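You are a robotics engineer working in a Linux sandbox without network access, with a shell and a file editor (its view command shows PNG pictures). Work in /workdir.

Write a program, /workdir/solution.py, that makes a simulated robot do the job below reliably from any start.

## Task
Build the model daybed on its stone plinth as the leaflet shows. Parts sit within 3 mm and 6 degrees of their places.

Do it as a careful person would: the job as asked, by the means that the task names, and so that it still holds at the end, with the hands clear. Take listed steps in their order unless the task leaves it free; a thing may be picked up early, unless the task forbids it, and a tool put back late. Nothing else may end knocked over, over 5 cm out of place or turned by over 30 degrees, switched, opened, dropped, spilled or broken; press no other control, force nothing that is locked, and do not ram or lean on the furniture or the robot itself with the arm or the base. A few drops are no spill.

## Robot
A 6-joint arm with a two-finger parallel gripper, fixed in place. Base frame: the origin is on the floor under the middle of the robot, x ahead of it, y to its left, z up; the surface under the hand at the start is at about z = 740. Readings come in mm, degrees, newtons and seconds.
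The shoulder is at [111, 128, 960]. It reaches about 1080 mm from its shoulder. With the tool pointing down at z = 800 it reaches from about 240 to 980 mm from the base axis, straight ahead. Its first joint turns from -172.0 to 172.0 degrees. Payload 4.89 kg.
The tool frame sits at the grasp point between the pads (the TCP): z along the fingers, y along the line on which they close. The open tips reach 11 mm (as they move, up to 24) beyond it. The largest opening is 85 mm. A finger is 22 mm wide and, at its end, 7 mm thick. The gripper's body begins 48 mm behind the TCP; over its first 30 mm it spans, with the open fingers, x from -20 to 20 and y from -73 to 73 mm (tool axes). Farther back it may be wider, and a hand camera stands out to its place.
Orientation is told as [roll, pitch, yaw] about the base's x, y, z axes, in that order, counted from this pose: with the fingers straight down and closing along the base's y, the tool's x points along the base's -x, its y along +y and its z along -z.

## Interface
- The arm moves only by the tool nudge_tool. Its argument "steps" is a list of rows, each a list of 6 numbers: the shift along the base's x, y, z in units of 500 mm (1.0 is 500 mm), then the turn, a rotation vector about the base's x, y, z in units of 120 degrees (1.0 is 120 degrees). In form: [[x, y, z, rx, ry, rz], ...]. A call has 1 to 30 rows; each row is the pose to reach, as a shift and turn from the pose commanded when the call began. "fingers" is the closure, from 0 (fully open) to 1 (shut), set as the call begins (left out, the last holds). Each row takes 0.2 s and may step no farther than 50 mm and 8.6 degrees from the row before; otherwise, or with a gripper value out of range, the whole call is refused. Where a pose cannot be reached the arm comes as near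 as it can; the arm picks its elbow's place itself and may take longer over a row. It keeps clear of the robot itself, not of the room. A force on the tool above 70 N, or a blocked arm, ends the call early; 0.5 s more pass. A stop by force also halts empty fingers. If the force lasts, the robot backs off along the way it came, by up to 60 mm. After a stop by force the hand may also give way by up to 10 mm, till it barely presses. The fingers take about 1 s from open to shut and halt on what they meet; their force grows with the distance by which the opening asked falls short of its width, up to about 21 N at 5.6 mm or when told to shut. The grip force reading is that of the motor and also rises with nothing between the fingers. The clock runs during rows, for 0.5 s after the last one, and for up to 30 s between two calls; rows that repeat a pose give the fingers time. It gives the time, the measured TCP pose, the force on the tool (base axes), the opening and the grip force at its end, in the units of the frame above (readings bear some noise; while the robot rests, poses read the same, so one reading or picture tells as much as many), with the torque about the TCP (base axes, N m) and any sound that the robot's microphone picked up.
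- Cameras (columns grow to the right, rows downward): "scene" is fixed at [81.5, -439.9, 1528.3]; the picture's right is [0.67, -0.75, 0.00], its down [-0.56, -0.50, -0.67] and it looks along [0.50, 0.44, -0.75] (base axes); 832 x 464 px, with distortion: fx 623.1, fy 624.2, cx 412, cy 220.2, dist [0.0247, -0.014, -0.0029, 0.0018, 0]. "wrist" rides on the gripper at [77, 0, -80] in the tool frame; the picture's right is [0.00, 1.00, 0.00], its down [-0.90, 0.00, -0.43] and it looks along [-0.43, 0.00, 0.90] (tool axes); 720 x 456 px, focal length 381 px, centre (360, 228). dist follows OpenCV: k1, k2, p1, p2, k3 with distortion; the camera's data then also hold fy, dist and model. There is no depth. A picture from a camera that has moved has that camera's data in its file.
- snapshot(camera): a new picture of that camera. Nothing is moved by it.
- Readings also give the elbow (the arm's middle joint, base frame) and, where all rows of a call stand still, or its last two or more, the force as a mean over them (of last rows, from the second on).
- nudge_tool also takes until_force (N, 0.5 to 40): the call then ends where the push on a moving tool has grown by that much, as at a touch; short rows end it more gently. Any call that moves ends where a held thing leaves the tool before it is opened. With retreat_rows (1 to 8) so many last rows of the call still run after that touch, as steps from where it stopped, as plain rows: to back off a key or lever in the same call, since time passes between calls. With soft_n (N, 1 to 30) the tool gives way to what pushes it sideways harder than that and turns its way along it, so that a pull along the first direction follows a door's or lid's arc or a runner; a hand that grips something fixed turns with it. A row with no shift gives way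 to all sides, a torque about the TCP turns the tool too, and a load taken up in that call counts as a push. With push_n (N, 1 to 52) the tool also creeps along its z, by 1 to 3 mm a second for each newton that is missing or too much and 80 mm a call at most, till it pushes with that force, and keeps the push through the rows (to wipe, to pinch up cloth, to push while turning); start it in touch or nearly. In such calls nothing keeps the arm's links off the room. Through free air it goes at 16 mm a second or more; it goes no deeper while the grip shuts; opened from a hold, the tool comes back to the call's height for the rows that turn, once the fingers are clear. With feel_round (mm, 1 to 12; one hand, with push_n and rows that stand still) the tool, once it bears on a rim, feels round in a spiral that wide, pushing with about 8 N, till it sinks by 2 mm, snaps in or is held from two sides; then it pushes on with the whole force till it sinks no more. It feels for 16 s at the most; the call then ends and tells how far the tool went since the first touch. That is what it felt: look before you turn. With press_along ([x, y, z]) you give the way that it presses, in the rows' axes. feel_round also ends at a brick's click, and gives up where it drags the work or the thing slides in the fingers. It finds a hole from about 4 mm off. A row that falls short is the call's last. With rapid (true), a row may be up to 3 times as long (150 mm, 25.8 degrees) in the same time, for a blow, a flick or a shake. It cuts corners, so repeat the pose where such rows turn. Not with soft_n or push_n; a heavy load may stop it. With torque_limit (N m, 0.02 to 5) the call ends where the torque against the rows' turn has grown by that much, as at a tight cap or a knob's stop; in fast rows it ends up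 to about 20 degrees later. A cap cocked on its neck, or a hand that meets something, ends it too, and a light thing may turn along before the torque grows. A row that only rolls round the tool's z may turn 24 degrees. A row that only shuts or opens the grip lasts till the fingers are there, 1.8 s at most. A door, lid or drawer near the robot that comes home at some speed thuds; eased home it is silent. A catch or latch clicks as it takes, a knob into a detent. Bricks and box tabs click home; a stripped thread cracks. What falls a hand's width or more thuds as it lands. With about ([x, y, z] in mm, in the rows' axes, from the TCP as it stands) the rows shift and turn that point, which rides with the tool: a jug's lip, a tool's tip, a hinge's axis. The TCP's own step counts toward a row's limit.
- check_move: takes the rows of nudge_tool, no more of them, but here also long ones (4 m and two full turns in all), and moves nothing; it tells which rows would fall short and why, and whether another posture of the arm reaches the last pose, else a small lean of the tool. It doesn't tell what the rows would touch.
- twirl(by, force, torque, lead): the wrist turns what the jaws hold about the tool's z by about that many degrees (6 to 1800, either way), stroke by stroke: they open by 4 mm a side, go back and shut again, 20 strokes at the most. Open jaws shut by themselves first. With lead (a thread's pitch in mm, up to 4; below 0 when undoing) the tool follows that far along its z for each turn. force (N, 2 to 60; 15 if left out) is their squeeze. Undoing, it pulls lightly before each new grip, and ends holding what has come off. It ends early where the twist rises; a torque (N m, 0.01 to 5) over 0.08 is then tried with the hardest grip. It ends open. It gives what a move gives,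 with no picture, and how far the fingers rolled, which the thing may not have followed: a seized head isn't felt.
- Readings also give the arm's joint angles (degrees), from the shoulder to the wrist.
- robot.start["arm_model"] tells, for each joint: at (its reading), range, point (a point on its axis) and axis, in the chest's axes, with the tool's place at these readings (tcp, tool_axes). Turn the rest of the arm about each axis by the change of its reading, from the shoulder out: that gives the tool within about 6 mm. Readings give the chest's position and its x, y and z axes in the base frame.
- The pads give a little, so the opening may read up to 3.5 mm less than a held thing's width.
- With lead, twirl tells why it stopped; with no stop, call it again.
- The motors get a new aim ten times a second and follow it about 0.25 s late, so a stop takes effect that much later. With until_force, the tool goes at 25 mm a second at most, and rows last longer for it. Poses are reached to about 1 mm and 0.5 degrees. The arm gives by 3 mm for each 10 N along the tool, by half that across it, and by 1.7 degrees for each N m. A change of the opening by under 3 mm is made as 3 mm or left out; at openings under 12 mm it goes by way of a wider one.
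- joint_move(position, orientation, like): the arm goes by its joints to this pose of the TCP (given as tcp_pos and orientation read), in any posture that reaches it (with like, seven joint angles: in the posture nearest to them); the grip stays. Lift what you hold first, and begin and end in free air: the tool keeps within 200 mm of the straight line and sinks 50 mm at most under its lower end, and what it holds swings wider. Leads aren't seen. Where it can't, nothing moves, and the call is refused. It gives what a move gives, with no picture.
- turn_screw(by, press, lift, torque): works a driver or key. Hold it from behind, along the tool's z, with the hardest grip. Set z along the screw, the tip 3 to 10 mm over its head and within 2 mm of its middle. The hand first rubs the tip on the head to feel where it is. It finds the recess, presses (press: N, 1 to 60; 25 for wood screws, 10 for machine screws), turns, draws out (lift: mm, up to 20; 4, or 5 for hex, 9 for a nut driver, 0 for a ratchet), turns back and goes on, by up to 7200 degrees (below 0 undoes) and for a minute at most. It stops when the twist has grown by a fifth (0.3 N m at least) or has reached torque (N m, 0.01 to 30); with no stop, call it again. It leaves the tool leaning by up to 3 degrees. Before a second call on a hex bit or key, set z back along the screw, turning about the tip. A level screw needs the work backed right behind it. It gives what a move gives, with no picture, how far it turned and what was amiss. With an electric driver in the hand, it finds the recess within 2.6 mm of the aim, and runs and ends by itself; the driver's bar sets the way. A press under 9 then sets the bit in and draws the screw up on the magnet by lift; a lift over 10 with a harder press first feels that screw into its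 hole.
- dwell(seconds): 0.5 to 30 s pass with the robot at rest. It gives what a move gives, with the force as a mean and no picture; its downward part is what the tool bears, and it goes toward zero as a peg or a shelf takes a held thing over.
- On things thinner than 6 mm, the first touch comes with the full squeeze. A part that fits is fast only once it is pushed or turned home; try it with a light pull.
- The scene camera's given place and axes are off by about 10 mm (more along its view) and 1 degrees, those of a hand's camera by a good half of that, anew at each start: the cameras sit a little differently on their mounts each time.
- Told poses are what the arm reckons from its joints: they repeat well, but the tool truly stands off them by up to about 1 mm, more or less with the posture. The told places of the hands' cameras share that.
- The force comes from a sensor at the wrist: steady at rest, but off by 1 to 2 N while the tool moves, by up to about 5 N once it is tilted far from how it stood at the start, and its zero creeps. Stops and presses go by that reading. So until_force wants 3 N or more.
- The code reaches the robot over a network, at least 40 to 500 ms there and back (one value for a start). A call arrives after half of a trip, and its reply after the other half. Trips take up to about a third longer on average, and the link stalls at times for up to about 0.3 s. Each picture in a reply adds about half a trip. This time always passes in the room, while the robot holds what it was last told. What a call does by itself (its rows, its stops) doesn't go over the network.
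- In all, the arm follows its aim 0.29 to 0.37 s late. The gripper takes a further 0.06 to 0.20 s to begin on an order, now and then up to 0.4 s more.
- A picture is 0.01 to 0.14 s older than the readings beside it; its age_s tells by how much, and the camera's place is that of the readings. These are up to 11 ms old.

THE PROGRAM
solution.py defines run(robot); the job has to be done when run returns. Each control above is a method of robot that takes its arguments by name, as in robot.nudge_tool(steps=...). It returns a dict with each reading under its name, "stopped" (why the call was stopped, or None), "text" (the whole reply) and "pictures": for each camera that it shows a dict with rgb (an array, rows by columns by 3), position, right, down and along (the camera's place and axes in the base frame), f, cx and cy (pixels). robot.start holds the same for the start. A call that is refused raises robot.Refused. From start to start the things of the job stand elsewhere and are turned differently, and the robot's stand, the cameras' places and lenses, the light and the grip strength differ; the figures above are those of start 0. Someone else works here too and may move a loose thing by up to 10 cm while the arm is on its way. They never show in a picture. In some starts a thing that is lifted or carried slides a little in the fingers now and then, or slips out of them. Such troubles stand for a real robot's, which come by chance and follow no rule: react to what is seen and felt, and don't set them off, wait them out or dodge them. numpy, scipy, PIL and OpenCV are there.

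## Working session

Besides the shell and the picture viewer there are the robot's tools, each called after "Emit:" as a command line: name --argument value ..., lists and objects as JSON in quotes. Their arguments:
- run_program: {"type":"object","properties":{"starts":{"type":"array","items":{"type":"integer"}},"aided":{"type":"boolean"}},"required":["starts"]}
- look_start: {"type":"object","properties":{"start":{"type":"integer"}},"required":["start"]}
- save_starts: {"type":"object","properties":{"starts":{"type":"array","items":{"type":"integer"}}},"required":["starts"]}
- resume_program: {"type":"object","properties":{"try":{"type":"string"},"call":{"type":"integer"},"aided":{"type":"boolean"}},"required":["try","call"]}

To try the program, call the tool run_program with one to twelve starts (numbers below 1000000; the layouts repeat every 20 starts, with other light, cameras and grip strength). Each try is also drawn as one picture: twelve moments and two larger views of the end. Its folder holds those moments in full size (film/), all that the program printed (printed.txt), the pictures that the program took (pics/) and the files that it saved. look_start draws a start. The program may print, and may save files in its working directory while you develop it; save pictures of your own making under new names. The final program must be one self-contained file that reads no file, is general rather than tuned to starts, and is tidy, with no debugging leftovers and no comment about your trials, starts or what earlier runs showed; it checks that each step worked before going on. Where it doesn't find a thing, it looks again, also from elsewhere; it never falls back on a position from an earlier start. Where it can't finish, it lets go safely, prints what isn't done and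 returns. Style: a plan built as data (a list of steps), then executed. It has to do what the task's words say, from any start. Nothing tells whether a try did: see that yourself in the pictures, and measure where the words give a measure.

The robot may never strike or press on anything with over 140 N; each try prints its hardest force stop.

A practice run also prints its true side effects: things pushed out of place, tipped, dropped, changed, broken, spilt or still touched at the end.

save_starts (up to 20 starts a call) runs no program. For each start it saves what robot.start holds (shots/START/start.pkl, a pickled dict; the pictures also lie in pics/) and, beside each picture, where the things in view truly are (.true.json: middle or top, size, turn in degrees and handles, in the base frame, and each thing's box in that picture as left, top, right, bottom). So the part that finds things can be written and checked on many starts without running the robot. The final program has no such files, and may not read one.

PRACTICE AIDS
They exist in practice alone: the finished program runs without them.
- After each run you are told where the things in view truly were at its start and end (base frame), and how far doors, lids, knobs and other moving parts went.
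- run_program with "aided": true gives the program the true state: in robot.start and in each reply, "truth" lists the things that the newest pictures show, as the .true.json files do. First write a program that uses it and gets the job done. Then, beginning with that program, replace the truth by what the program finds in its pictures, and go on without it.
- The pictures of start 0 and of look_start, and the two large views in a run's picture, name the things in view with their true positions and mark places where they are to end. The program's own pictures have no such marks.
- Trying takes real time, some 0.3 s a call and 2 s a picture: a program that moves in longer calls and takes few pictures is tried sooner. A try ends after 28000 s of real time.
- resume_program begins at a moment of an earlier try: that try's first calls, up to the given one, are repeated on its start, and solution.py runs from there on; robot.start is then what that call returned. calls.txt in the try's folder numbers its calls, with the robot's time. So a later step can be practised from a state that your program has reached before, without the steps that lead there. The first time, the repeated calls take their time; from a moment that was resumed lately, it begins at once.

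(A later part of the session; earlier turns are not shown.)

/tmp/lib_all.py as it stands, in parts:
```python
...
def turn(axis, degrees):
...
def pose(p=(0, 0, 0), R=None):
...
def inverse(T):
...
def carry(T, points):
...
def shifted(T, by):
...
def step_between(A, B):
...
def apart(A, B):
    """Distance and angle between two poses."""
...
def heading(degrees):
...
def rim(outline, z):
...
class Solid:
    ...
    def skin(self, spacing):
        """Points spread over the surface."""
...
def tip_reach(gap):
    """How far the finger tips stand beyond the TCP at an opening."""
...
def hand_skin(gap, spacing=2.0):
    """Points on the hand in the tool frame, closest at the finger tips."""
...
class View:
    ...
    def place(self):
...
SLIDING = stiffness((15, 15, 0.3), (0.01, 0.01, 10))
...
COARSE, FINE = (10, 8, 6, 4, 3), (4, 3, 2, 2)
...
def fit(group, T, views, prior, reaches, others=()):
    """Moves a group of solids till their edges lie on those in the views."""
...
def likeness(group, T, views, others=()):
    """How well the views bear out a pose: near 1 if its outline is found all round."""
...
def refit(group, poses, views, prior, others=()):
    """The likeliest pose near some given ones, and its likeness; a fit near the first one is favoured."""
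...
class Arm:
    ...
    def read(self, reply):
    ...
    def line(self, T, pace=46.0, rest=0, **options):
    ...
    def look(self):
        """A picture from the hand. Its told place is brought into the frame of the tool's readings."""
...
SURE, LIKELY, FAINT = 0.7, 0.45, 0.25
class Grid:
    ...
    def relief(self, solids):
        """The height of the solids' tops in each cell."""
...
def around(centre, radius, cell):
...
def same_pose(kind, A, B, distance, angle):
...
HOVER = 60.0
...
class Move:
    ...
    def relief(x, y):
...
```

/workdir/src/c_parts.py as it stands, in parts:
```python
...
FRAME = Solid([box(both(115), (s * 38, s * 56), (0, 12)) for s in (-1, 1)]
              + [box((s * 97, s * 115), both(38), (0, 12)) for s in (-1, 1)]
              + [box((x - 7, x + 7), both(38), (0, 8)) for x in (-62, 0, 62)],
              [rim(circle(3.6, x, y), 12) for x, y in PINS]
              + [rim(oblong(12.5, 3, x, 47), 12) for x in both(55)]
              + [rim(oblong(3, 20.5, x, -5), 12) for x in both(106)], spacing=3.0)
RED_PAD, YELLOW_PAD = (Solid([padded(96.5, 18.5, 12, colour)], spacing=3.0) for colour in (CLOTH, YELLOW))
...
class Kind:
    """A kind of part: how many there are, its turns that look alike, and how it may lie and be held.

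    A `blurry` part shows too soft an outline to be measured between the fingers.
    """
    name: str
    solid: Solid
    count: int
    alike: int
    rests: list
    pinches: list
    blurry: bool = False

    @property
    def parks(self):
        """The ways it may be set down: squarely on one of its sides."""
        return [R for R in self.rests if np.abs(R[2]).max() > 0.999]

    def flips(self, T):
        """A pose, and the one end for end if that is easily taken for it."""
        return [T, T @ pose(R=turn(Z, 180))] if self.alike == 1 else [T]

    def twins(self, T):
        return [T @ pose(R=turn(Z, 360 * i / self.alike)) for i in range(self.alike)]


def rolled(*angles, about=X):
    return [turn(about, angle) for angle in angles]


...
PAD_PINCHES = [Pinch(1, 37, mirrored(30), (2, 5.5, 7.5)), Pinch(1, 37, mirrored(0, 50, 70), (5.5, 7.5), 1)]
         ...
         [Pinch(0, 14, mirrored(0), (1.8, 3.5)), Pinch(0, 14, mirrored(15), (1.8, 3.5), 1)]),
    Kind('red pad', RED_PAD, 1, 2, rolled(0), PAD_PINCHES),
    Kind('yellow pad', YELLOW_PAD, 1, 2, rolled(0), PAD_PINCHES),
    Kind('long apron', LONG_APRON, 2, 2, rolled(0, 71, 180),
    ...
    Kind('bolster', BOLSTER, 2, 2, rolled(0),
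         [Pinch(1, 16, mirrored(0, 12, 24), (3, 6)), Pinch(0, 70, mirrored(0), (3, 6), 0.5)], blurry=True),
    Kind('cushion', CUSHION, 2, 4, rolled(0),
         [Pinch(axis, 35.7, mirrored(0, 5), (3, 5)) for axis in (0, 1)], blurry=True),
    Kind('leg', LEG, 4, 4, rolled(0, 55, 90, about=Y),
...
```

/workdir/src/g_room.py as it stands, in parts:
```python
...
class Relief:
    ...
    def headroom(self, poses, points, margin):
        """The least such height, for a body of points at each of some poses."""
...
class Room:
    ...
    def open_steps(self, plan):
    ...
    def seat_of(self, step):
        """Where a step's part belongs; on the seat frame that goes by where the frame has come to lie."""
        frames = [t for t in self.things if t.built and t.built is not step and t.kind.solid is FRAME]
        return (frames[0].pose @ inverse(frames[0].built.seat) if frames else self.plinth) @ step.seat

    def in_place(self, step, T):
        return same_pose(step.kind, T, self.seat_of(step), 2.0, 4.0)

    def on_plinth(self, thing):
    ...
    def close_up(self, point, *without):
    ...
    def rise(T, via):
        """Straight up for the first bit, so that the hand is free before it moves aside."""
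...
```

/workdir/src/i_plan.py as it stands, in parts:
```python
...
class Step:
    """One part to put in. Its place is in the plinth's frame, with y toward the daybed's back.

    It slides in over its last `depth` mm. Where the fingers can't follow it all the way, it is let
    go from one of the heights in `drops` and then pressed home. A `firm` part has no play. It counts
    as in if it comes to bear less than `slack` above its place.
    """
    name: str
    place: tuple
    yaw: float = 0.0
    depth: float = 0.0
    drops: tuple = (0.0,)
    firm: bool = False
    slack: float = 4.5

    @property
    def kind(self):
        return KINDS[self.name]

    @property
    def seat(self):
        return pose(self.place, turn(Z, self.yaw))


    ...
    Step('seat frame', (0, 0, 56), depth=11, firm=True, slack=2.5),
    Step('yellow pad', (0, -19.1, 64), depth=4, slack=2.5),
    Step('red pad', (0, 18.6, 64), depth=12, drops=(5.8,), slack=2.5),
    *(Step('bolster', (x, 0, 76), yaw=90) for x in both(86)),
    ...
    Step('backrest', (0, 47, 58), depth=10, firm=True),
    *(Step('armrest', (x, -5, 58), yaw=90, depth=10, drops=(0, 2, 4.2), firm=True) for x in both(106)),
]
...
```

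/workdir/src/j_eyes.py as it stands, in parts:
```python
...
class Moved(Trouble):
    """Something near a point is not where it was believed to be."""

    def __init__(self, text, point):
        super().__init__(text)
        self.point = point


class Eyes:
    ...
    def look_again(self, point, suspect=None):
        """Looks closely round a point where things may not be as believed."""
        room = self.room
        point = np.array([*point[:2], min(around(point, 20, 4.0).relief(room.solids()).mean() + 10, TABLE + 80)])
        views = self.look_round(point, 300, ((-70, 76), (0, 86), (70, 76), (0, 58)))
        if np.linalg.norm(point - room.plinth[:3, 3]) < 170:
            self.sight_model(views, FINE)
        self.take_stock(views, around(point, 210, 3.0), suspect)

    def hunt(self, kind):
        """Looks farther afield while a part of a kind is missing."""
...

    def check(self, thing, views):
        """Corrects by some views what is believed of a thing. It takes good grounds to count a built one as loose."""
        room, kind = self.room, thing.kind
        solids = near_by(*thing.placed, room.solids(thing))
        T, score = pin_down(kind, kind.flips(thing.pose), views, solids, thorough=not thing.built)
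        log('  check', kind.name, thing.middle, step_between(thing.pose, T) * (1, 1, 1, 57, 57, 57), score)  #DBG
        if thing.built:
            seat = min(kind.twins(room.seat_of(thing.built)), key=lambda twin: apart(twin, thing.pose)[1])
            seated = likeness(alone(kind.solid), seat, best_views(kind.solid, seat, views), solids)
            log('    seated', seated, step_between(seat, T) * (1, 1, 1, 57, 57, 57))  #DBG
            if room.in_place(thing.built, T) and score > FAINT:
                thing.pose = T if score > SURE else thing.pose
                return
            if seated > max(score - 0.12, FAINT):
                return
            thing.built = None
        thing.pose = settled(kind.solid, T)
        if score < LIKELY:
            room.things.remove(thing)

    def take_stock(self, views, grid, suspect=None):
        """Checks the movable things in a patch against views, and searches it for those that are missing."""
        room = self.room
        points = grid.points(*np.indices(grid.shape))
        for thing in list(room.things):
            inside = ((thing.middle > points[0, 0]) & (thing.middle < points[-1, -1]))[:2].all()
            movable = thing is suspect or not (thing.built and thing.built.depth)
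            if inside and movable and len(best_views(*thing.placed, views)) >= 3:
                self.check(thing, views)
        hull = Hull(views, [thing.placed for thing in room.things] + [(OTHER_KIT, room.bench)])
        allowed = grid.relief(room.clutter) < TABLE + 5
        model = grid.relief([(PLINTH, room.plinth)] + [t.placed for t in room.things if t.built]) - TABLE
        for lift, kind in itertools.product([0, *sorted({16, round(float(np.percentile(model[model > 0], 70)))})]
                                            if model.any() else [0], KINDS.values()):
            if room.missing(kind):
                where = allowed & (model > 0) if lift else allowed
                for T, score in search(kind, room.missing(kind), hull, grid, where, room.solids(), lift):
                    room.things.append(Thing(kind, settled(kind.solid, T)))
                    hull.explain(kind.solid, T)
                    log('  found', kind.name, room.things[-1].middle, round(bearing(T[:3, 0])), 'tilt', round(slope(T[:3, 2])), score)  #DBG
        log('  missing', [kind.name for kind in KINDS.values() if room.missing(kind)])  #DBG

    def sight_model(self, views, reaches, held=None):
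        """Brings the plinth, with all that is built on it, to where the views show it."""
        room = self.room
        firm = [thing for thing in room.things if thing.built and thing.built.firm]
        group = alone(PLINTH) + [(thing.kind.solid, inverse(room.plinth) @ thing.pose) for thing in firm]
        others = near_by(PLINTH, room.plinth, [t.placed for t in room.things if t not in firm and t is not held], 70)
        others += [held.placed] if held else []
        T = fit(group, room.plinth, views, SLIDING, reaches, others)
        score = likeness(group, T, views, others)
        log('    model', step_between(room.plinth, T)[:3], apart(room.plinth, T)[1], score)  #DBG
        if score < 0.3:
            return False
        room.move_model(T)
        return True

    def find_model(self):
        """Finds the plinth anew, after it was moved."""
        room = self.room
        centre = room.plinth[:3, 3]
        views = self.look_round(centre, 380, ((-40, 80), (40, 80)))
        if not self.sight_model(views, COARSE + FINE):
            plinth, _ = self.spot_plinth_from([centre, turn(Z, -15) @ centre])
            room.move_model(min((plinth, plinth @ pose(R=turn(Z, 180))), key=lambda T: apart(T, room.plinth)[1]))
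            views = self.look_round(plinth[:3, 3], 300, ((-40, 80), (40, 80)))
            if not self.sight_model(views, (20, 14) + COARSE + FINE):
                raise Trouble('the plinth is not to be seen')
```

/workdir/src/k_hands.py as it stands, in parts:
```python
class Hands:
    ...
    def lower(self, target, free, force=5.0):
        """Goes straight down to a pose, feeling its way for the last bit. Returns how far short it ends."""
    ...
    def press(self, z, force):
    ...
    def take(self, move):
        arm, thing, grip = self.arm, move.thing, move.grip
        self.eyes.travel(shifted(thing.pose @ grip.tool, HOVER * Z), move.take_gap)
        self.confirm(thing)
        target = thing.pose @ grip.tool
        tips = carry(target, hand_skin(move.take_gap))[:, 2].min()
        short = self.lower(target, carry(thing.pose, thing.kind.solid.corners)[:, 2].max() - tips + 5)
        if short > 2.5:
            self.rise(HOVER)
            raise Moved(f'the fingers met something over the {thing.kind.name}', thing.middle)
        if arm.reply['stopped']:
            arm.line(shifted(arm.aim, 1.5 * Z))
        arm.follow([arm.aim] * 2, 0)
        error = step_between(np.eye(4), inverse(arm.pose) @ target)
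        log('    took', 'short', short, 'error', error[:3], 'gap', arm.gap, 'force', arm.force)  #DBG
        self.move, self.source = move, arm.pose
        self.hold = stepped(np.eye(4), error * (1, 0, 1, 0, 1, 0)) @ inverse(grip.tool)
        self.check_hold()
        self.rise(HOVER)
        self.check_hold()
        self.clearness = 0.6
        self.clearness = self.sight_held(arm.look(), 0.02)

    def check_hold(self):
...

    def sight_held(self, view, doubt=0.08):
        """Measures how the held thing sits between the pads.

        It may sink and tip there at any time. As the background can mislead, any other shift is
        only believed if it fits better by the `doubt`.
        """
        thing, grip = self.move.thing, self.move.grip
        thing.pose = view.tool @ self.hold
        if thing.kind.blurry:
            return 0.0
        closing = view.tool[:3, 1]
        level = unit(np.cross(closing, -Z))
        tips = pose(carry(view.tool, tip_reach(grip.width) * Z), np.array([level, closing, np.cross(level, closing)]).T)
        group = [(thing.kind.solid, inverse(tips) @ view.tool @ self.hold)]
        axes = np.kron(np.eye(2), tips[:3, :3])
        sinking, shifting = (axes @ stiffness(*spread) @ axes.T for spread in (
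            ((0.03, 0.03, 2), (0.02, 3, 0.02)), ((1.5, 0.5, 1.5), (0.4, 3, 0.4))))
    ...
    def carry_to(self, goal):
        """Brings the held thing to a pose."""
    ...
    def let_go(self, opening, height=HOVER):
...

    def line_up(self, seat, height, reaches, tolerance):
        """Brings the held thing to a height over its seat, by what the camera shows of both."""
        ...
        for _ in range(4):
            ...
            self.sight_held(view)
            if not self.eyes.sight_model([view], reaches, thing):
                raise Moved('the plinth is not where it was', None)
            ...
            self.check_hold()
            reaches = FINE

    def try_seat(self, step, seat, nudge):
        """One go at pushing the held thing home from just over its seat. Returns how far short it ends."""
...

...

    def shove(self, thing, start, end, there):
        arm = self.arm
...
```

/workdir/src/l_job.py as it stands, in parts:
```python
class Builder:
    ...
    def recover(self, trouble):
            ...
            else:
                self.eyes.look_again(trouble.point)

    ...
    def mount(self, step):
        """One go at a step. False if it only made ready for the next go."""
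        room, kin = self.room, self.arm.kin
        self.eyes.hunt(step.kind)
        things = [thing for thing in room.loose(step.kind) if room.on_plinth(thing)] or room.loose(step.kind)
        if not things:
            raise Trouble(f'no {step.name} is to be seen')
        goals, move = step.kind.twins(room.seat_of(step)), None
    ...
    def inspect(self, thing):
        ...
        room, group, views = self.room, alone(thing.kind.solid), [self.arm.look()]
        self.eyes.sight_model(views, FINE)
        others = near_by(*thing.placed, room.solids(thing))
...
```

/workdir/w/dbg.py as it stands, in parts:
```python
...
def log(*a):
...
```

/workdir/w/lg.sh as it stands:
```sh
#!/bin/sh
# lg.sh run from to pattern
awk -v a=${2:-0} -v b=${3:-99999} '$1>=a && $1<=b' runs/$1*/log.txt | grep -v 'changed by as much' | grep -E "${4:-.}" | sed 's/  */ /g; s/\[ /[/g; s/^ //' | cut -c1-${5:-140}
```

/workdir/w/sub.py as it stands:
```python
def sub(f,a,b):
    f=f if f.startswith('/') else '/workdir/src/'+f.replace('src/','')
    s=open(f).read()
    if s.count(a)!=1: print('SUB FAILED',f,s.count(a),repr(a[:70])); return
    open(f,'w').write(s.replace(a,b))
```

View /workdir/w/a.png

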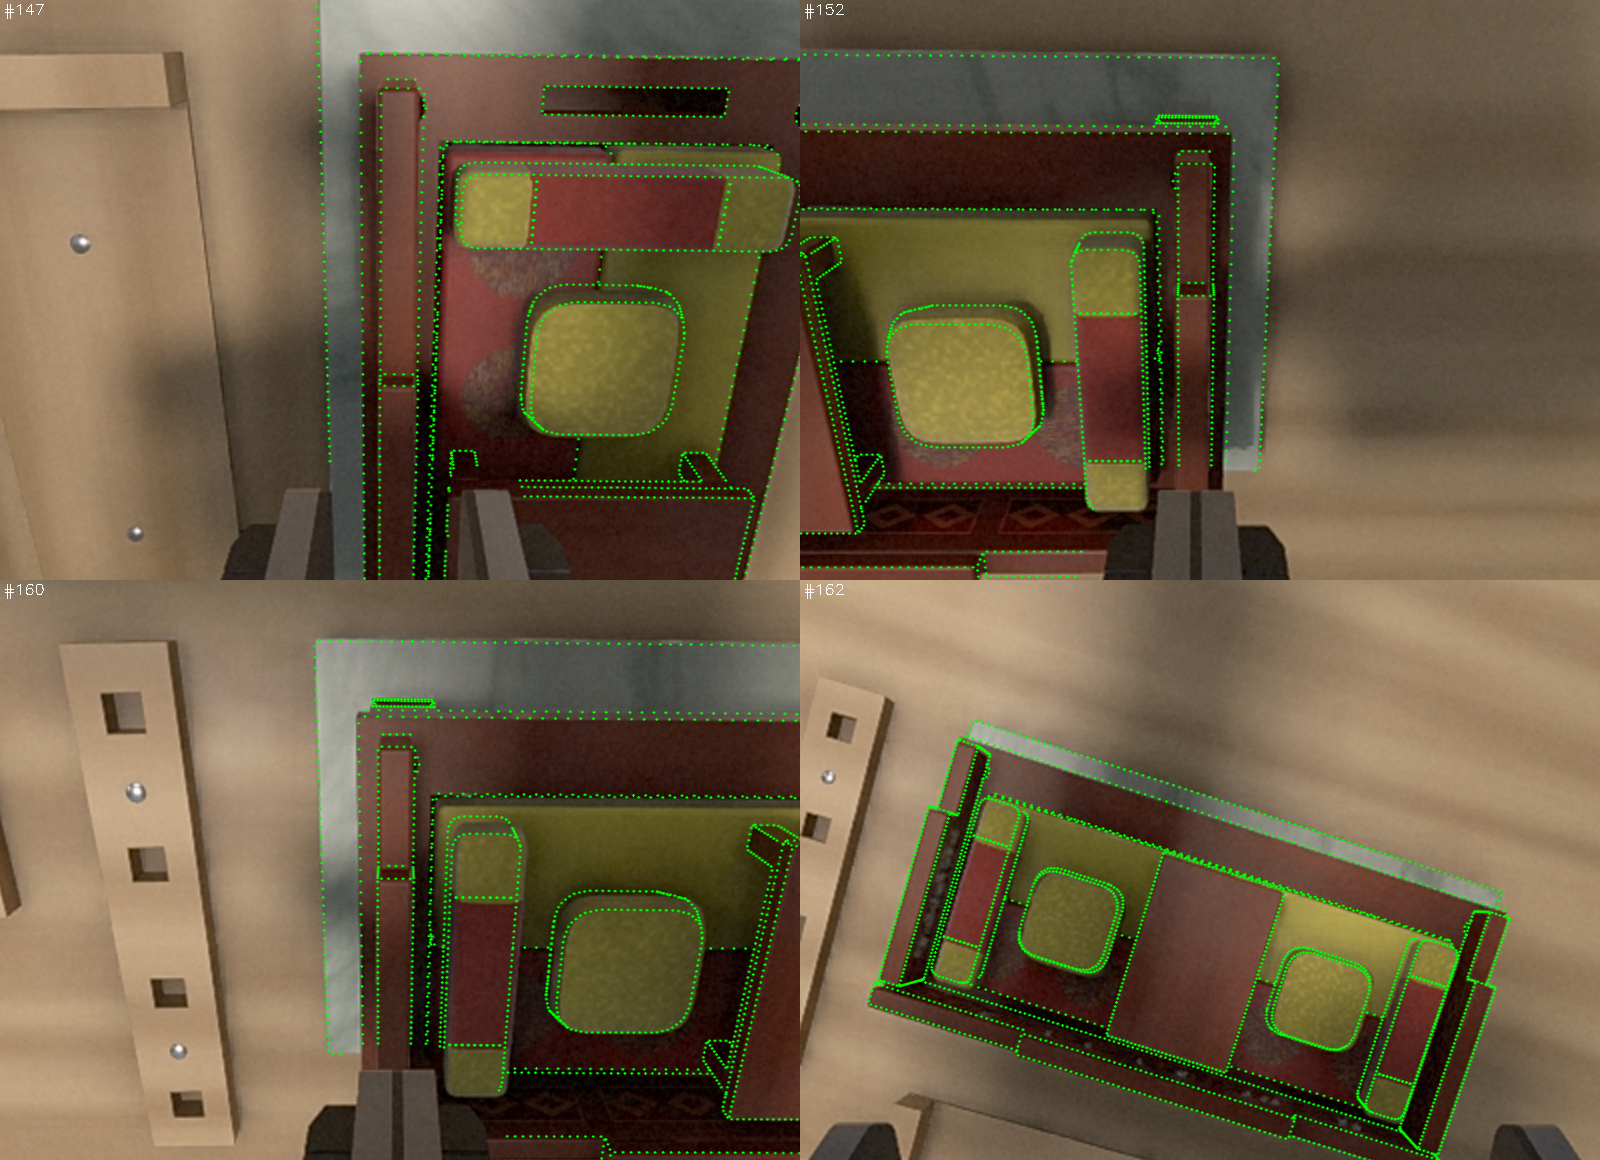

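```bash
cd /workdir && grep "pad" w/all.txt | head -2; w/lg.sh 012_start3 342 385 '' 130 | grep -v model; w/lg.sh 012_start0 454 490 '' 130| grep -v model; python3 w/rv.py 012_start3 86 89 97 98 -c 180 0 540 260 -k 2 -w 2
```

```text
   yellow model pad [653.0, 415.0, 746.0] [193.0, 37.0, 12.0] 3.0 0 [740.0, 752.0] 
   red model pad [608.0, 500.0, 746.0] [193.0, 37.0, 12.0] 1.0 0 [740.0, 752.0] 
342.4 #085 inspect [0.08 0.07 -0.19 -0.1 0.04 0.01] 0.81 0.81
342.4 #085 STEP yellow pad (0 -19.10 64) from [671. 516. 746.] cost 0.4 w37 tip[-30, 0, 6] tilt 0/0 gaps 55/49 drop 0.0
347.5 #086 confirm [0.68 0.13 -0.65] 0.06 0.83
352.0 #086 took short 0.34 error [-0.34 -0.08 0.44] gap 37.20 force [-0.69 -0.19 0.69]
353.5 #087 held [-1.04 0.01 1.21 0.01 0.15 0.42] 0.42 0.77 0.77
358.6 #088 held [0.01 0.03 -0.6 -0. 0.04 0. ] 0.87 0.92 0.93
358.6 #088 miss [1.24 0.57 0.78]
360.9 #089 held [0.01 0.02 -0.1 0. 0.09 -0. ] 0.90 0.90 0.90
360.9 #089 miss [0.39 0.22 0.67]
362.6 #089 in short 3.32 force [-0.5 -0.6 1.1] at [-0.12 -0.09 3.27 0.1 0.16 -0.04]
363.9 #090 held [-0. 0.01 -0.08 0. 0.48 -0.01] 0.91 0.90 0.90
365.4 #091 held [-0. 0.01 -0.14 0. 0.44 -0.01] 0.89 0.89 0.90
365.4 #091 miss [0.28 0.03 0.28]
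367.1 #091 in short 2.94 force [-1.2 -0.4 0.9] at [0.09 -0.21 2.94 -0.01 -0.34 -0.05]
368.4 #092 held [-0. 0. -0.13 -0. 0.88 -0.01] 0.84 0.89 0.89
369.9 #093 held [0. -0. 0.07 0. -0.01 -0.01] 0.88 0.89 0.89
369.9 #093 miss [0.37 0.46 1.26]
372.5 #093 in short 3.98 force [-0.7 -0.3 1. ] at [-0.12 0.03 4.05 -0.12 -0.04 -0.01]
373.8 #094 held [0. 0. 0.02 0. -0.07 -0.01] 0.89 0.90 0.90
375.3 #095 held [0. -0. 0.08 0. 0.05 -0.01] 0.87 0.87 0.87
375.3 #095 miss [0.7 0.34 0.46]
376.9 #096 held [-0.01 -0. -0.02 -0. -0.01 -0.02] 0.87 0.88 0.90
376.9 #096 miss [0.29 1.07 0.84]
378.5 #097 held [0. -0. 0.13 0. 0.17 -0.01] 0.87 0.87 0.87
378.5 #097 miss [0.26 0.52 0.33]
381.3 #097 in short -0.15 force [-0.8 -0.3 1.3] at [0.34 -1.4 -0.08 -0.12 -0.04 -0.04]
384.3 #098 inspect [0.62 -0.21 -0.32 -0.12 0.01 0.14] 0.60 0.95
384.3 #098 STEP red pad (0 18.60 64) from [710. 585. 746.] cost 6.1 w37 tip[-50, 0, 8] tilt 0/0 gaps 55/49 drop 5.8
384.3 #098 shove
454.0 #092 inspect [0.09 -0.07 0.02 0.01 0.05 0.03] 0.85 0.85
454.0 #092 STEP yellow pad (0 -19.10 64) from [653. 414. 746.] cost 0.4 w37 tip[-30, 0, 6] tilt 0/0 gaps 55/49 drop 0.0
459.1 #093 confirm [0.18 0.37 -0.37] 0.08 0.94
464.8 #093 took short -0.04 error [1.02 0.6 0.26] gap 36.80 force [0.96 -0.84 1. ]
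466.6 #094 held [-1.83 -0.14 0.46 -0. -0.32 -0.09] 0.69 0.84 0.84
472.2 #095 held [-0. 0. -0.12 0. 0.12 0.01] 0.91 0.92 0.92
472.2 #095 miss [0.52 1.25 0.89]
475.2 #096 held [-0. 0.01 -0.13 0. 0.17 0.01] 0.91 0.91 0.93
475.2 #096 miss [0.42 0.26 0.48]
477.6 #096 in short 2.57 force [0.2 -0.3 1.2] at [0.02 0.11 2.69 0.22 0.05 0.16]
479.2 #097 held [-0. 0. -0.17 0. 1.07 0.01] 0.82 0.87 0.93
481.4 #098 held [-0. 0. -0.03 0. 0.03 0.01] 0.87 0.87 0.94
481.4 #098 miss [0.36 0.48 0.47]
483.9 #098 in short 1.98 force [0.7 -0.5 0.7] at [0.2 -0.07 1.74 -0.45 -0.04 0.08]
487.6 #099 inspect [0.35 0.24 0.12 -1.33 0.02 -0.03] 0.77 0.97
487.6 #099 STEP red pad (0 18.60 64) None
487.6 #099 shove
```

View /workdir/w/a.png

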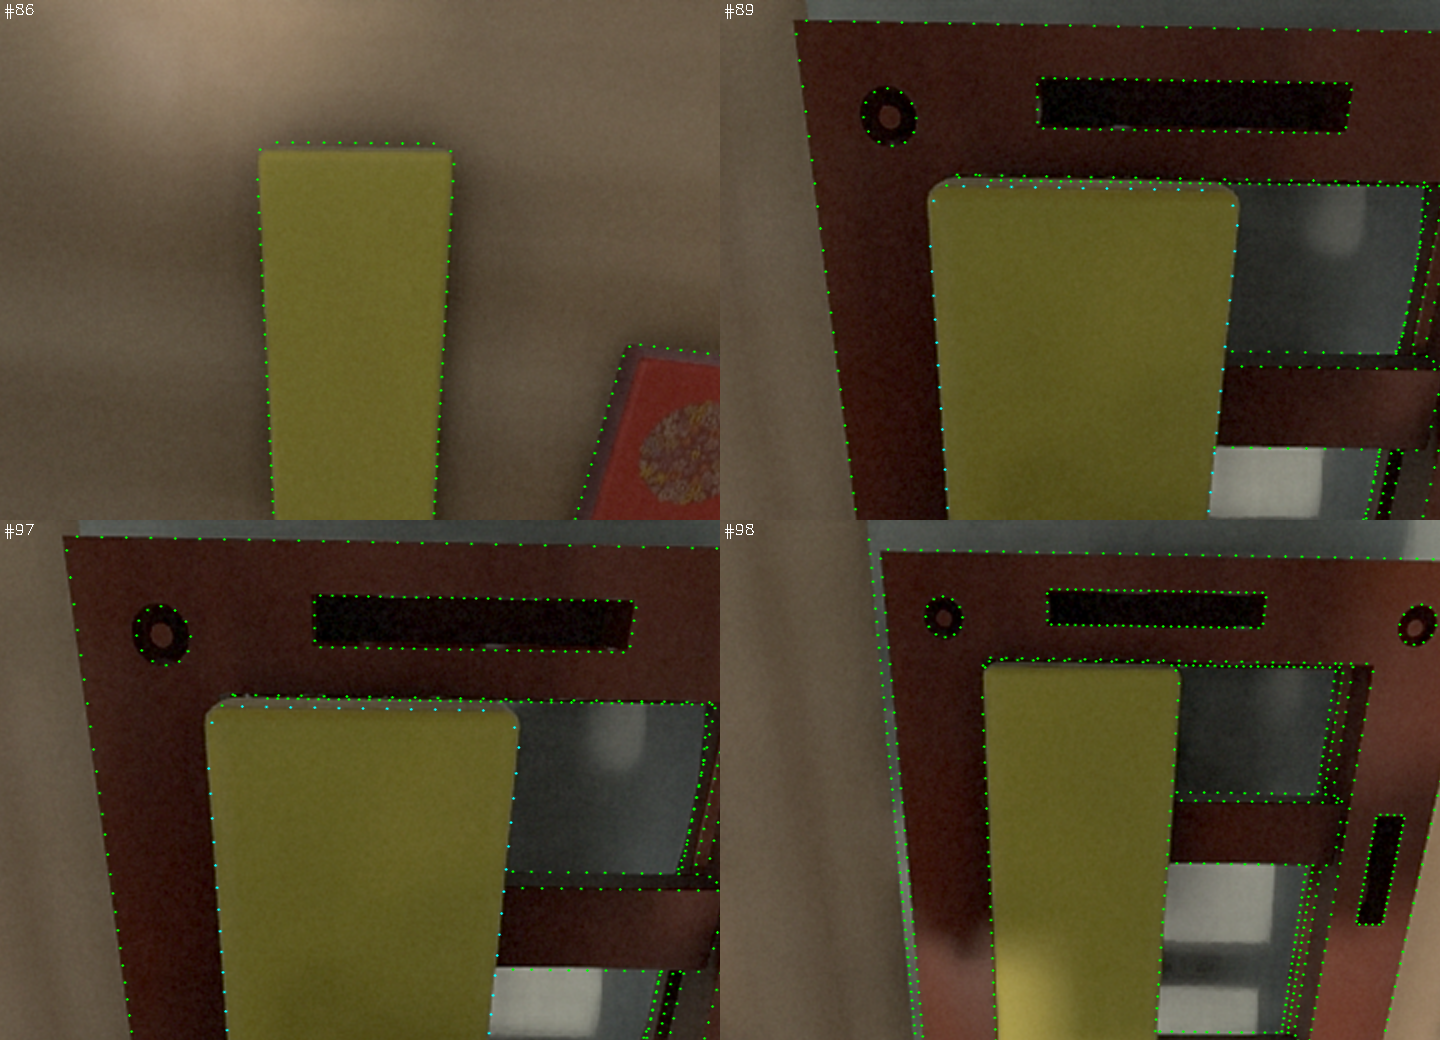

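```bash
cd /workdir && python3 w/rv.py 012_start3 121 129 -w 2
```

```text
(no output)
```

View /workdir/w/a.png

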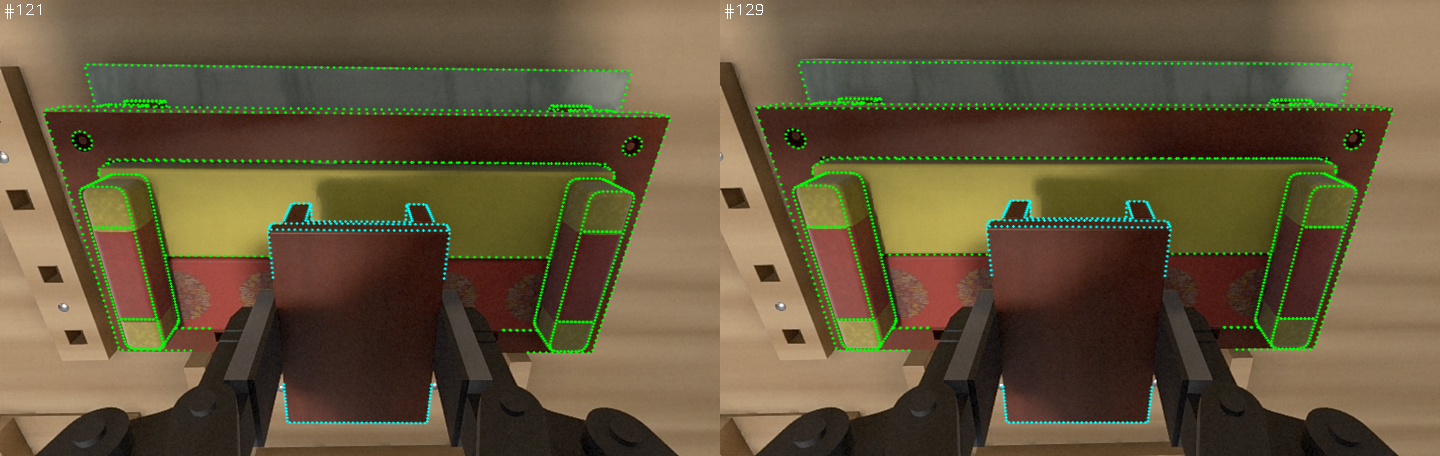

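```bash
cd /workdir && python3 - <<'E'
exec(open('w/sub.py').read())
sub('c_parts.py','''    A `blurry` part shows too soft an outline to be measured between the fingers.
''','''    The softer its outline, the greater the `doubt` in what a picture shows of it between the fingers.
''')
sub('c_parts.py',"    blurry: bool = False\n","    doubt: float = 0.02\n")
sub('c_parts.py',"(3, 6), 0.5)], blurry=True),","(3, 6), 0.5)], doubt=2),")
sub('c_parts.py',"for axis in (0, 1)], blurry=True),","for axis in (0, 1)], doubt=2),")
sub('c_parts.py',"Kind('red pad', RED_PAD, 1, 2, rolled(0), PAD_PINCHES),","Kind('red pad', RED_PAD, 1, 2, rolled(0), PAD_PINCHES, doubt=0.6),")
sub('c_parts.py',"Kind('yellow pad', YELLOW_PAD, 1, 2, rolled(0), PAD_PINCHES),","Kind('yellow pad', YELLOW_PAD, 1, 2, rolled(0), PAD_PINCHES, doubt=0.6),")
sub('g_room.py','''        """Where a step's part belongs; on the seat frame that goes by where the frame has come to lie."""
        frames = [t for t in self.things if t.built and t.built is not step and t.kind.solid is FRAME]
''','''        """Where a step's part belongs; for one that goes into the seat frame, by where that has come to lie."""
        frames = [t for t in self.things if t.built and t.built is not step and t.kind.solid is FRAME and step.depth]
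''')
sub('g_room.py','''    def in_place(self, step, T):
        return same_pose(step.kind, T, self.seat_of(step), 2.0, 4.0)
''','''    def in_place(self, step, T, tolerance=2.0):
        seat = step.kind.nearest(self.seat_of(step), T)
        return same_pose(step.kind, T, seat, tolerance, 8) and abs(step_between(seat, T)[5]) < np.radians(2 * tolerance)
''')
sub('c_parts.py','''        return [T @ pose(R=turn(Z, 360 * i / self.alike)) for i in range(self.alike)]
''','''        return [T @ pose(R=turn(Z, 360 * i / self.alike)) for i in range(self.alike)]

    def nearest(self, T, other):
        """That twin of a pose which is turned most like another pose."""
        return min(self.twins(T), key=lambda twin: apart(twin, other)[1])
''')
sub('i_plan.py','''    as in if it comes to bear less than `slack` above its place.
''','''    as in if it comes to bear less than `slack` above its place. A pad is `tucked` in end first, and
    may then be slid `aside` along y till it meets the frame.
''')
sub('i_plan.py','''    slack: float = 4.5
''','''    slack: float = 4.5
    tucked: bool = False
    aside: float = 0.0
''')
sub('i_plan.py',"(0, -19.1, 64), depth=4, slack=2.5)","(0, -19.3, 64), depth=4, slack=1.5, tucked=True, aside=-2.0)")
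sub('i_plan.py',"(0, 18.6, 64), depth=12, drops=(5.8,), slack=2.5)","(0, 18.6, 64), depth=12, drops=(5.8,), slack=1.5, tucked=True)")
sub('i_plan.py',"drops=(0, 2, 4.2)","drops=(0, 5.5)")
J='j_eyes.py'
sub(J,'''            seat = min(kind.twins(room.seat_of(thing.built)), key=lambda twin: apart(twin, thing.pose)[1])
''','''            seat = kind.nearest(room.seat_of(thing.built), thing.pose)
''')
sub(J,"def check(self, thing, views):","def check(self, thing, views, tolerance):")
sub(J,"if room.in_place(thing.built, T) and score > FAINT:","if room.in_place(thing.built, T, tolerance) and score > FAINT:")
sub(J,"self.check(thing, views)","self.check(thing, views, 2.0 if thing is suspect else 3.2)")
sub(J,"self.sight_model(views, FINE)","self.sight_model(views)")
sub(J,"def sight_model(self, views, reaches, held=None):","def sight_model(self, views, held=None, reaches=()):")
sub(J,'''        T = fit(group, room.plinth, views, SLIDING, reaches, others)
        score = likeness(group, T, views, others)
''','''        T, score = refit(group, [fit(group, room.plinth, views, SLIDING, reaches, others)], views, SLIDING, others)
''')
sub(J,"if not self.sight_model(views, COARSE + FINE):","if not self.sight_model(views):")
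sub(J,"if not self.sight_model(views, (20, 14) + COARSE + FINE):","if not self.sight_model(views, reaches=(20, 14, 10)):")
sub('l_job.py',"self.eyes.sight_model(views, FINE)","self.eyes.sight_model(views)")
J='k_hands.py'
sub(J,'''        if thing.kind.blurry:
            return 0.0
''','''        doubt += thing.kind.doubt
''')
sub(J,"def sight_held(self, view, doubt=0.08):","def sight_held(self, view, doubt=0.06):")
sub(J,"self.sight_held(arm.look(), 0.02)","self.sight_held(arm.look(), 0.0)")
sub(J,"def line_up(self, seat, height, reaches, tolerance):","def line_up(self, seat, height, tolerance):")
sub(J,"sight_model([view], reaches, thing)","sight_model([view], thing)")
sub(J,"            reaches = FINE\n","")
s=open('src/'+J).read()
a,b=s.index('    def try_seat('),s.index('    def shove(')
s=s[:a]+'''    def try_seat(self, step, seat, beyond, nudge):
        """One go at lowering the held thing to a pose, or a little beyond it. Returns how far short it ends."""
        arm, room = self.arm, self.room
        low = max(step.depth + 4 - (seat[2, 3] - step.place[2]), 4)
        above = shifted(room.plinth @ seat, low * Z) @ inverse(self.hold)
        arm.line(above, 4.0, rest=1, until_force=6)
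        self.check_hold()
        if arm.pose[2, 3] > above[2, 3] + 2:
            log('    in: blocked', arm.pose[2, 3] - above[2, 3])  #DBG
            return low + arm.pose[2, 3] - above[2, 3]
        self.line_up(seat, low, 0.6 if step.depth else 1.0)
        if nudge.any():
            arm.line(shifted(arm.aim, nudge))
        home = (room.plinth @ seat @ inverse(self.hold))[2, 3]
        short = self.press(home - beyond, 9.0 if step.firm else 4.0) - beyond
        log('    in', 'short', short, 'force', arm.force, 'at', step_between(room.plinth @ seat, arm.pose @ self.hold) * (1, 1, 1, 57, 57, 57))  #DBG
        self.check_hold()
        return short

    def enter(self, step, seat, beyond):
        """Lowers the held thing to a pose in the plinth's frame, feeling for the way in if it must."""
        for attempt in range(6 if step.depth else 2):
            short = self.try_seat(step, seat, beyond, (attempt > 1) * heading(90 * attempt))
            if short < step.slack:
                return short
            self.rise(max(step.depth + 8 - self.move.drop - short, 8))
            self.sight_held(self.arm.look())
        raise Moved(f'the {step.name} does not go in', self.move.goal[:3, 3])

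    def slide(self, way):
        """Moves the held thing along till it meets something."""
        self.arm.line(shifted(self.arm.aim, way), 0.8, until_force=3.5)
        log('    slid', (inverse(self.room.plinth) @ self.arm.pose @ self.hold)[:3, 3], self.arm.force, bool(self.arm.reply['stopped']))  #DBG
        self.check_hold()

    def tuck_in(self, step, seat):
        """Dips the held pad's far end into the frame and up against it, so that the other end clears the rim.

        Returns that other end, in the pad's frame.
        """
        arm, half = self.arm, step.kind.solid.high[0]
        held_at = inverse(self.hold)[0, 3]
        lead = -np.copysign(1, held_at)
        end = pose(lead * half * X)
        tipped = end @ pose(R=turn(Y, lead * np.degrees(4.8 / (half + abs(held_at))))) @ inverse(end)
        self.enter(step, shifted(seat @ pose((-2.5 * lead, 0, 1)) @ tipped, -step.aside * Y), 0.0)
        self.slide(4.5 * lead * (self.room.plinth @ seat)[:3, 0])
        if step.aside:
            arm.line(arm.aim @ self.hold @ inverse(tipped) @ inverse(self.hold), 2.0, rest=1, until_force=5)
            self.slide(1.6 * step.aside * self.room.plinth[:3, 1])
        return -lead * (half - 14) * X

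    def put_in(self, step):
        """Lowers the held thing into its seat and lets go."""
        room, move = self.room, self.move
        thing, seat = move.thing, inverse(room.plinth) @ move.goal
        clear = -room.close_up(move.goal[:3, 3], thing).headroom([move.goal], thing.kind.solid.skin(3.0), 6)[0]
        high = max(clear + 14, step.depth + 14, 24)
        self.carry_to(shifted(move.goal, high * Z))
        self.line_up(seat, high, 2.0)
        spot = carry(inverse(self.hold), tip_reach(12) * Z)
        if step.tucked:
            spot = self.tuck_in(step, seat)
        elif self.enter(step, shifted(seat, move.drop * Z), 0.0 if move.drop else 3.0) < 1.2 and not move.drop:
            spot = None
        unsure = spot is not None and step.depth
        self.let_go(move.leave_gap, 25 if unsure else HOVER)
        thing.pose, thing.built = room.plinth @ seat, step
        if unsure and self.press_home(thing, carry(thing.pose, spot)) > 2.2:
            raise Moved(f'the {step.name} stands proud', thing.middle, thing)

    def press_home(self, thing, spot):
        """Presses on a part with the shut finger tips. Returns how much too high it stands there."""
        tool = shifted(self.arm.aim, spot - carry(self.arm.aim, tip_reach(12) * Z))
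        top = around(spot, 6, 1.0).relief([thing.placed]).max()
        tool = shifted(tool, (top - carry(tool, hand_skin(0))[:, 2].min()) * Z)
        self.arm.line(shifted(tool, 16 * Z), rest=5, opening=0)
        short = self.lower(shifted(tool, -3 * Z), 12, force=7.0) - 3
        log('    pressed', short, self.arm.force)  #DBG
        self.rise(HOVER)
        return short

'''+s[b:]
open('src/'+J,'w').write(s)
sub('j_eyes.py','''    """Something near a point is not where it was believed to be."""

    def __init__(self, text, point):
        super().__init__(text)
        self.point = point
''','''    """Something near a point, perhaps a built part that is now suspect, is not where it was believed to be."""

    def __init__(self, text, point, suspect=None):
        super().__init__(text)
        self.point, self.suspect = point, suspect
''')
sub('l_job.py',"self.eyes.look_again(trouble.point)","self.eyes.look_again(trouble.point, trouble.suspect)")
sub('l_job.py','''        room, kin = self.room, self.arm.kin
        self.eyes.hunt(step.kind)
''','''        room, kin = self.room, self.arm.kin
        if not room.open_steps([step]):
            return True
        self.eyes.hunt(step.kind)
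''')
E
./build.sh w/dbg.py && echo ok
```

```text
ok
```

Emit:
run_program --starts '[0,10,14,16]'

```text
start 0: the program ran to its end; ended at 959 s after 498 calls; force stops 0; side effects: none; picture: runs/013_start0/film.png
truly, at the start (base frame, mm): stone plinth middle [574.0, 81.0, 748.0], turned -91.0 degrees; model leg middle [697.0, -79.0, 770.0], turned 59.0 degrees; model leg middle [596.0, -344.0, 770.0], turned -73.0 degrees; model leg middle [818.0, -234.0, 770.0], turned -10.0 degrees; model leg middle [423.0, 185.0, 770.0], turned -143.0 degrees; short apron middle [561.0, -242.0, 751.0], turned -1.0 degrees; long apron middle [700.0, 83.0, 756.0], turned -90.0 degrees; short apron middle [815.0, -142.0, 761.0], turned -90.0 degrees; long apron middle [750.0, 83.0, 756.0], turned -90.0 degrees; seat frame middle [604.0, 307.0, 746.0], turned -5.0 degrees; yellow model pad middle [653.0, 415.0, 746.0], turned 3.0 degrees; red model pad middle [608.0, 500.0, 746.0], turned 1.0 degrees; model backrest middle [805.0, 83.0, 764.0], turned -90.0 degrees; model armrest middle [555.0, -166.0, 760.0], turned 0.0 degrees; model armrest middle [555.0, -212.0, 760.0], turned 0.0 degrees; model bolster middle [676.0, -182.0, 747.0], turned -48.0 degrees
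truly, at the end (base frame, mm): stone plinth middle [574.0, 81.0, 748.0], turned -91.0 degrees; model leg middle [531.0, 185.0, 776.0], turned -1.0 degrees; model leg middle [617.0, -25.0, 776.0], turned -1.0 degrees; model leg middle [526.0, -23.0, 776.0], turned 89.0 degrees; short apron middle [571.0, -24.0, 785.0], turned 179.0 degrees; long apron middle [529.0, 82.0, 785.0], turned -91.0 degrees; seat frame middle [573.0, 80.0, 802.0], turned -91.0 degrees; yellow model pad middle [554.0, 80.0, 810.0], turned -91.0 degrees; red model pad middle [592.0, 80.0, 810.0], turned -92.0 degrees; model backrest middle [620.0, 78.0, 820.0], turned -91.0 degrees; model armrest middle [582.0, -26.0, 833.0], turned 0.0 degrees; model bolster middle [571.0, -6.0, 823.0], turned -91.0 degrees; model cushion middle [574.0, 130.0, 823.0], turned -92.0 degrees; model cushion middle [572.0, 29.0, 823.0], turned -92.0 degrees; model table middle [573.0, 80.0, 828.0], turned 89.0 degrees; lantern post middle [553.0, -381.0, 815.0], turned -90.0 degrees
Trying again: the backrest stands proud
Trying again: the armrest lies a little differently
Trying again: the armrest lies a little differently
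Trying again: the armrest lies a little differently
Trying again: the armrest lies a little differently
Trying again: the armrest lies a little differently
Trying again: the armrest lies a little differently
Trying again: there is no clear way
Trying again: there is no clear way
Trying again: there is no clear way
Trying again: there is no clear way
Trying again: there is no clear way
Trying again: there is no clear way
Trying again: there is no clear way
Trying again: there is no clear way
Trying again: there is no clear way
Trying again: there is no clear way
Trying again: there is no clear way
Giving up: there is no clear way. Not put in:

start 10: the program ran to its end; ended at 1249 s after 716 calls; force stops 0; side effects: none; picture: runs/013_start10/film.png
truly, at the start (base frame, mm): stone plinth middle [518.0, 143.0, 748.0], turned 178.0 degrees; model leg middle [569.0, -282.0, 770.0], turned 113.0 degrees; model leg middle [718.0, -76.0, 770.0], turned -57.0 degrees; model leg middle [536.0, 22.0, 770.0], turned 143.0 degrees; model leg middle [795.0, -138.0, 773.0], turned 68.0 degrees; short apron middle [764.0, -269.0, 751.0], turned -13.0 degrees; long apron middle [700.0, 83.0, 756.0], turned -90.0 degrees; short apron middle [732.0, -177.0, 751.0], turned -80.0 degrees; long apron middle [750.0, 83.0, 756.0], turned -90.0 degrees; seat frame middle [659.0, 289.0, 746.0], turned 1.0 degrees; yellow model pad middle [715.0, 412.0, 746.0], turned -5.0 degrees; red model pad middle [464.0, 374.0, 746.0], turned 82.0 degrees; model backrest middle [805.0, 83.0, 764.0], turned -90.0 degrees; model armrest middle [555.0, -166.0, 760.0], turned 0.0 degrees; model armrest middle [555.0, -212.0, 760.0], turned 0.0 degrees; model bolster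 middle [390.0, -2.0, 747.0], turned -103.0 degrees
truly, at the end (base frame, mm): stone plinth middle [518.0, 144.0, 748.0], turned 178.0 degrees; model leg middle [415.0, 191.0, 776.0], turned -91.0 degrees; model leg middle [413.0, 101.0, 776.0], turned -2.0 degrees; model leg middle [621.0, 95.0, 776.0], turned -92.0 degrees; short apron middle [414.0, 146.0, 785.0], turned -92.0 degrees; long apron middle [516.0, 98.0, 785.0], turned -2.0 degrees; short apron middle [622.0, 140.0, 785.0], turned 88.0 degrees; seat frame middle [518.0, 143.0, 802.0], turned -2.0 degrees; yellow model pad middle [518.0, 124.0, 810.0], turned -2.0 degrees; red model pad middle [519.0, 165.0, 812.0], turned -2.0 degrees; model backrest middle [520.0, 191.0, 820.0], turned -2.0 degrees; model armrest middle [412.0, 142.0, 823.0], turned 87.0 degrees; model armrest middle [579.0, -200.0, 756.0], turned -24.0 degrees; model bolster middle [532.0, 320.0, 747.0], turned 90.0 degrees; model cushion middle [569.0, 141.0, 823.0], turned -2.0 degrees; model bolster middle [433.0, 140.0, 825.0], turned -2.0 degrees
Trying again: the leg is not in the fingers
Trying again: the leg does not go in
Trying again: the hand was stopped: stopped in row 5: the arm was blocked (forearm on something outside); the commanded pose is now the measured one
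Trying again: the bolster is not in the fingers
Trying again: the low table is not in the fingers
Trying again: the cushion is not in the fingers
Trying again: the armrest is not in the fingers
Trying again: the armrest stands proud
Trying again: the bolster is not where it was
Trying again: there is no way to take the bolster
Trying again: there is no way to take the bolster
Trying again: there is no way to take the bolster
Trying again: there is no way to take the bolster
Trying again: there is no way to take the bolster
Trying again: there is no way to take the bolster
Trying again: there is no way to take the bolster
Trying again: there is no way to take the bolster
Giving up: there is no way to take the bolster. Not put in: bolster, bolster, low table, cushion, armrest

start 14: the program ran to its end; ended at 260 s after 151 calls; force stops 0; side effects: none; picture: runs/013_start14/film.png
truly, at the start (base frame, mm): stone plinth middle [633.0, 52.0, 748.0], turned -90.0 degrees; model leg middle [926.0, -234.0, 770.0], turned 118.0 degrees; model leg middle [650.0, -109.0, 770.0], turned 4.0 degrees; model leg middle [417.0, -38.0, 770.0], turned 29.0 degrees; model leg middle [694.0, -333.0, 770.0], turned 172.0 degrees; short apron middle [815.0, -192.0, 761.0], turned -90.0 degrees; long apron middle [836.0, 273.0, 751.0], turned -106.0 degrees; short apron middle [912.0, -284.0, 751.0], turned -165.0 degrees; long apron middle [800.0, 33.0, 756.0], turned -90.0 degrees; seat frame middle [644.0, 258.0, 746.0], turned 0.0 degrees; yellow model pad middle [662.0, 373.0, 746.0], turned -1.0 degrees; red model pad middle [612.0, 438.0, 746.0], turned 3.0 degrees; model backrest middle [855.0, 33.0, 764.0], turned -90.0 degrees; model armrest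 middle [605.0, -216.0, 760.0], turned 0.0 degrees; model armrest middle [605.0, -262.0, 760.0], turned 0.0 degrees; model bolster middle [702.0, -233.0, 747.0], turned -131.0 degrees
truly, at the end (base frame, mm): stone plinth middle [633.0, 52.0, 748.0], turned -90.0 degrees; model leg middle [679.0, -52.0, 776.0], turned -180.0 degrees; model leg middle [677.0, 157.0, 776.0], turned -180.0 degrees; model leg middle [588.0, 156.0, 776.0], turned 1.0 degrees; model leg middle [589.0, -53.0, 776.0], turned 91.0 degrees; short apron middle [632.0, 156.0, 785.0], turned 180.0 degrees; long apron middle [836.0, 273.0, 751.0], turned -106.0 degrees; short apron middle [876.0, -345.0, 751.0], turned -163.0 degrees; long apron middle [800.0, 33.0, 756.0], turned -90.0 degrees; seat frame middle [644.0, 258.0, 746.0], turned 0.0 degrees; model backrest middle [855.0, 33.0, 764.0], turned -90.0 degrees; model armrest middle [605.0, -216.0, 760.0], turned 0.0 degrees; model armrest middle [605.0, -262.0, 760.0], turned 0.0 degrees; model bolster middle [702.0, -233.0, 747.0], turned -131.0 degrees; model cushion middle [774.0, -342.0, 747.0], turned -36.0 degrees; model bolster middle [474.0, -339.0, 747.0], turned 146.0 degrees
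Trying again: the short apron is not in the fingers
Trying again: there is no clear way
Trying again: there is no clear way
Trying again: there is no clear way
Trying again: there is no clear way
Trying again: there is no clear way
Trying again: there is no clear way
Trying again: there is no clear way
Trying again: there is no clear way
Trying again: there is no clear way
Giving up: there is no clear way. Not put in: short apron, long apron, long apron, seat frame, yellow pad, red pad, bolster, bolster, low table, cushion, cushion, backrest, armrest, armrest

start 16: the program ran to its end; ended at 813 s after 427 calls; force stops 0; side effects: none; picture: runs/013_start16/film.png
truly, at the start (base frame, mm): stone plinth middle [572.0, 163.0, 748.0], turned -92.0 degrees; model leg middle [412.0, -49.0, 770.0], turned 130.0 degrees; model leg middle [419.0, -181.0, 770.0], turned 111.0 degrees; model leg middle [721.0, -65.0, 770.0], turned -44.0 degrees; model leg middle [441.0, 221.0, 770.0], turned 39.0 degrees; short apron middle [939.0, -97.0, 751.0], turned 3.0 degrees; long apron middle [700.0, 183.0, 756.0], turned -90.0 degrees; short apron middle [815.0, -183.0, 751.0], turned 18.0 degrees; long apron middle [750.0, 183.0, 756.0], turned -90.0 degrees; seat frame middle [509.0, 454.0, 746.0], turned 170.0 degrees; yellow model pad middle [796.0, 492.0, 746.0], turned 177.0 degrees; red model pad middle [631.0, 583.0, 746.0], turned -1.0 degrees; model backrest middle [805.0, 183.0, 764.0], turned -90.0 degrees; model armrest middle [555.0, -66.0, 760.0], turned 0.0 degrees; model armrest middle [555.0, -112.0, 760.0], turned 0.0 degrees; model bolster middle [664.0, -115.0, 747.0], turned 85.0 degrees
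truly, at the end (base frame, mm): stone plinth middle [572.0, 163.0, 748.0], turned -92.0 degrees; model leg middle [531.0, 269.0, 776.0], turned -93.0 degrees; model leg middle [523.0, 61.0, 776.0], turned 88.0 degrees; model leg middle [613.0, 58.0, 776.0], turned 87.0 degrees; short apron middle [568.0, 60.0, 785.0], turned 177.0 degrees; short apron middle [576.0, 268.0, 785.0], turned -2.0 degrees; seat frame middle [572.0, 164.0, 802.0], turned -93.0 degrees; yellow model pad middle [553.0, 165.0, 810.0], turned -93.0 degrees; red model pad middle [590.0, 164.0, 810.0], turned 87.0 degrees; model backrest middle [619.0, 162.0, 820.0], turned -93.0 degrees; model armrest middle [563.0, 58.0, 816.0], turned -3.0 degrees; model armrest middle [571.0, 270.0, 816.0], turned -3.0 degrees; model bolster middle [576.0, 249.0, 823.0], turned 88.0 degrees; model cushion middle [574.0, 214.0, 823.0], turned 178.0 degrees; model bolster middle [568.0, 79.0, 823.0], turned -93.0 degrees; model cushion middle [569.0, 114.0, 823.0], turned 88.0 degrees
```

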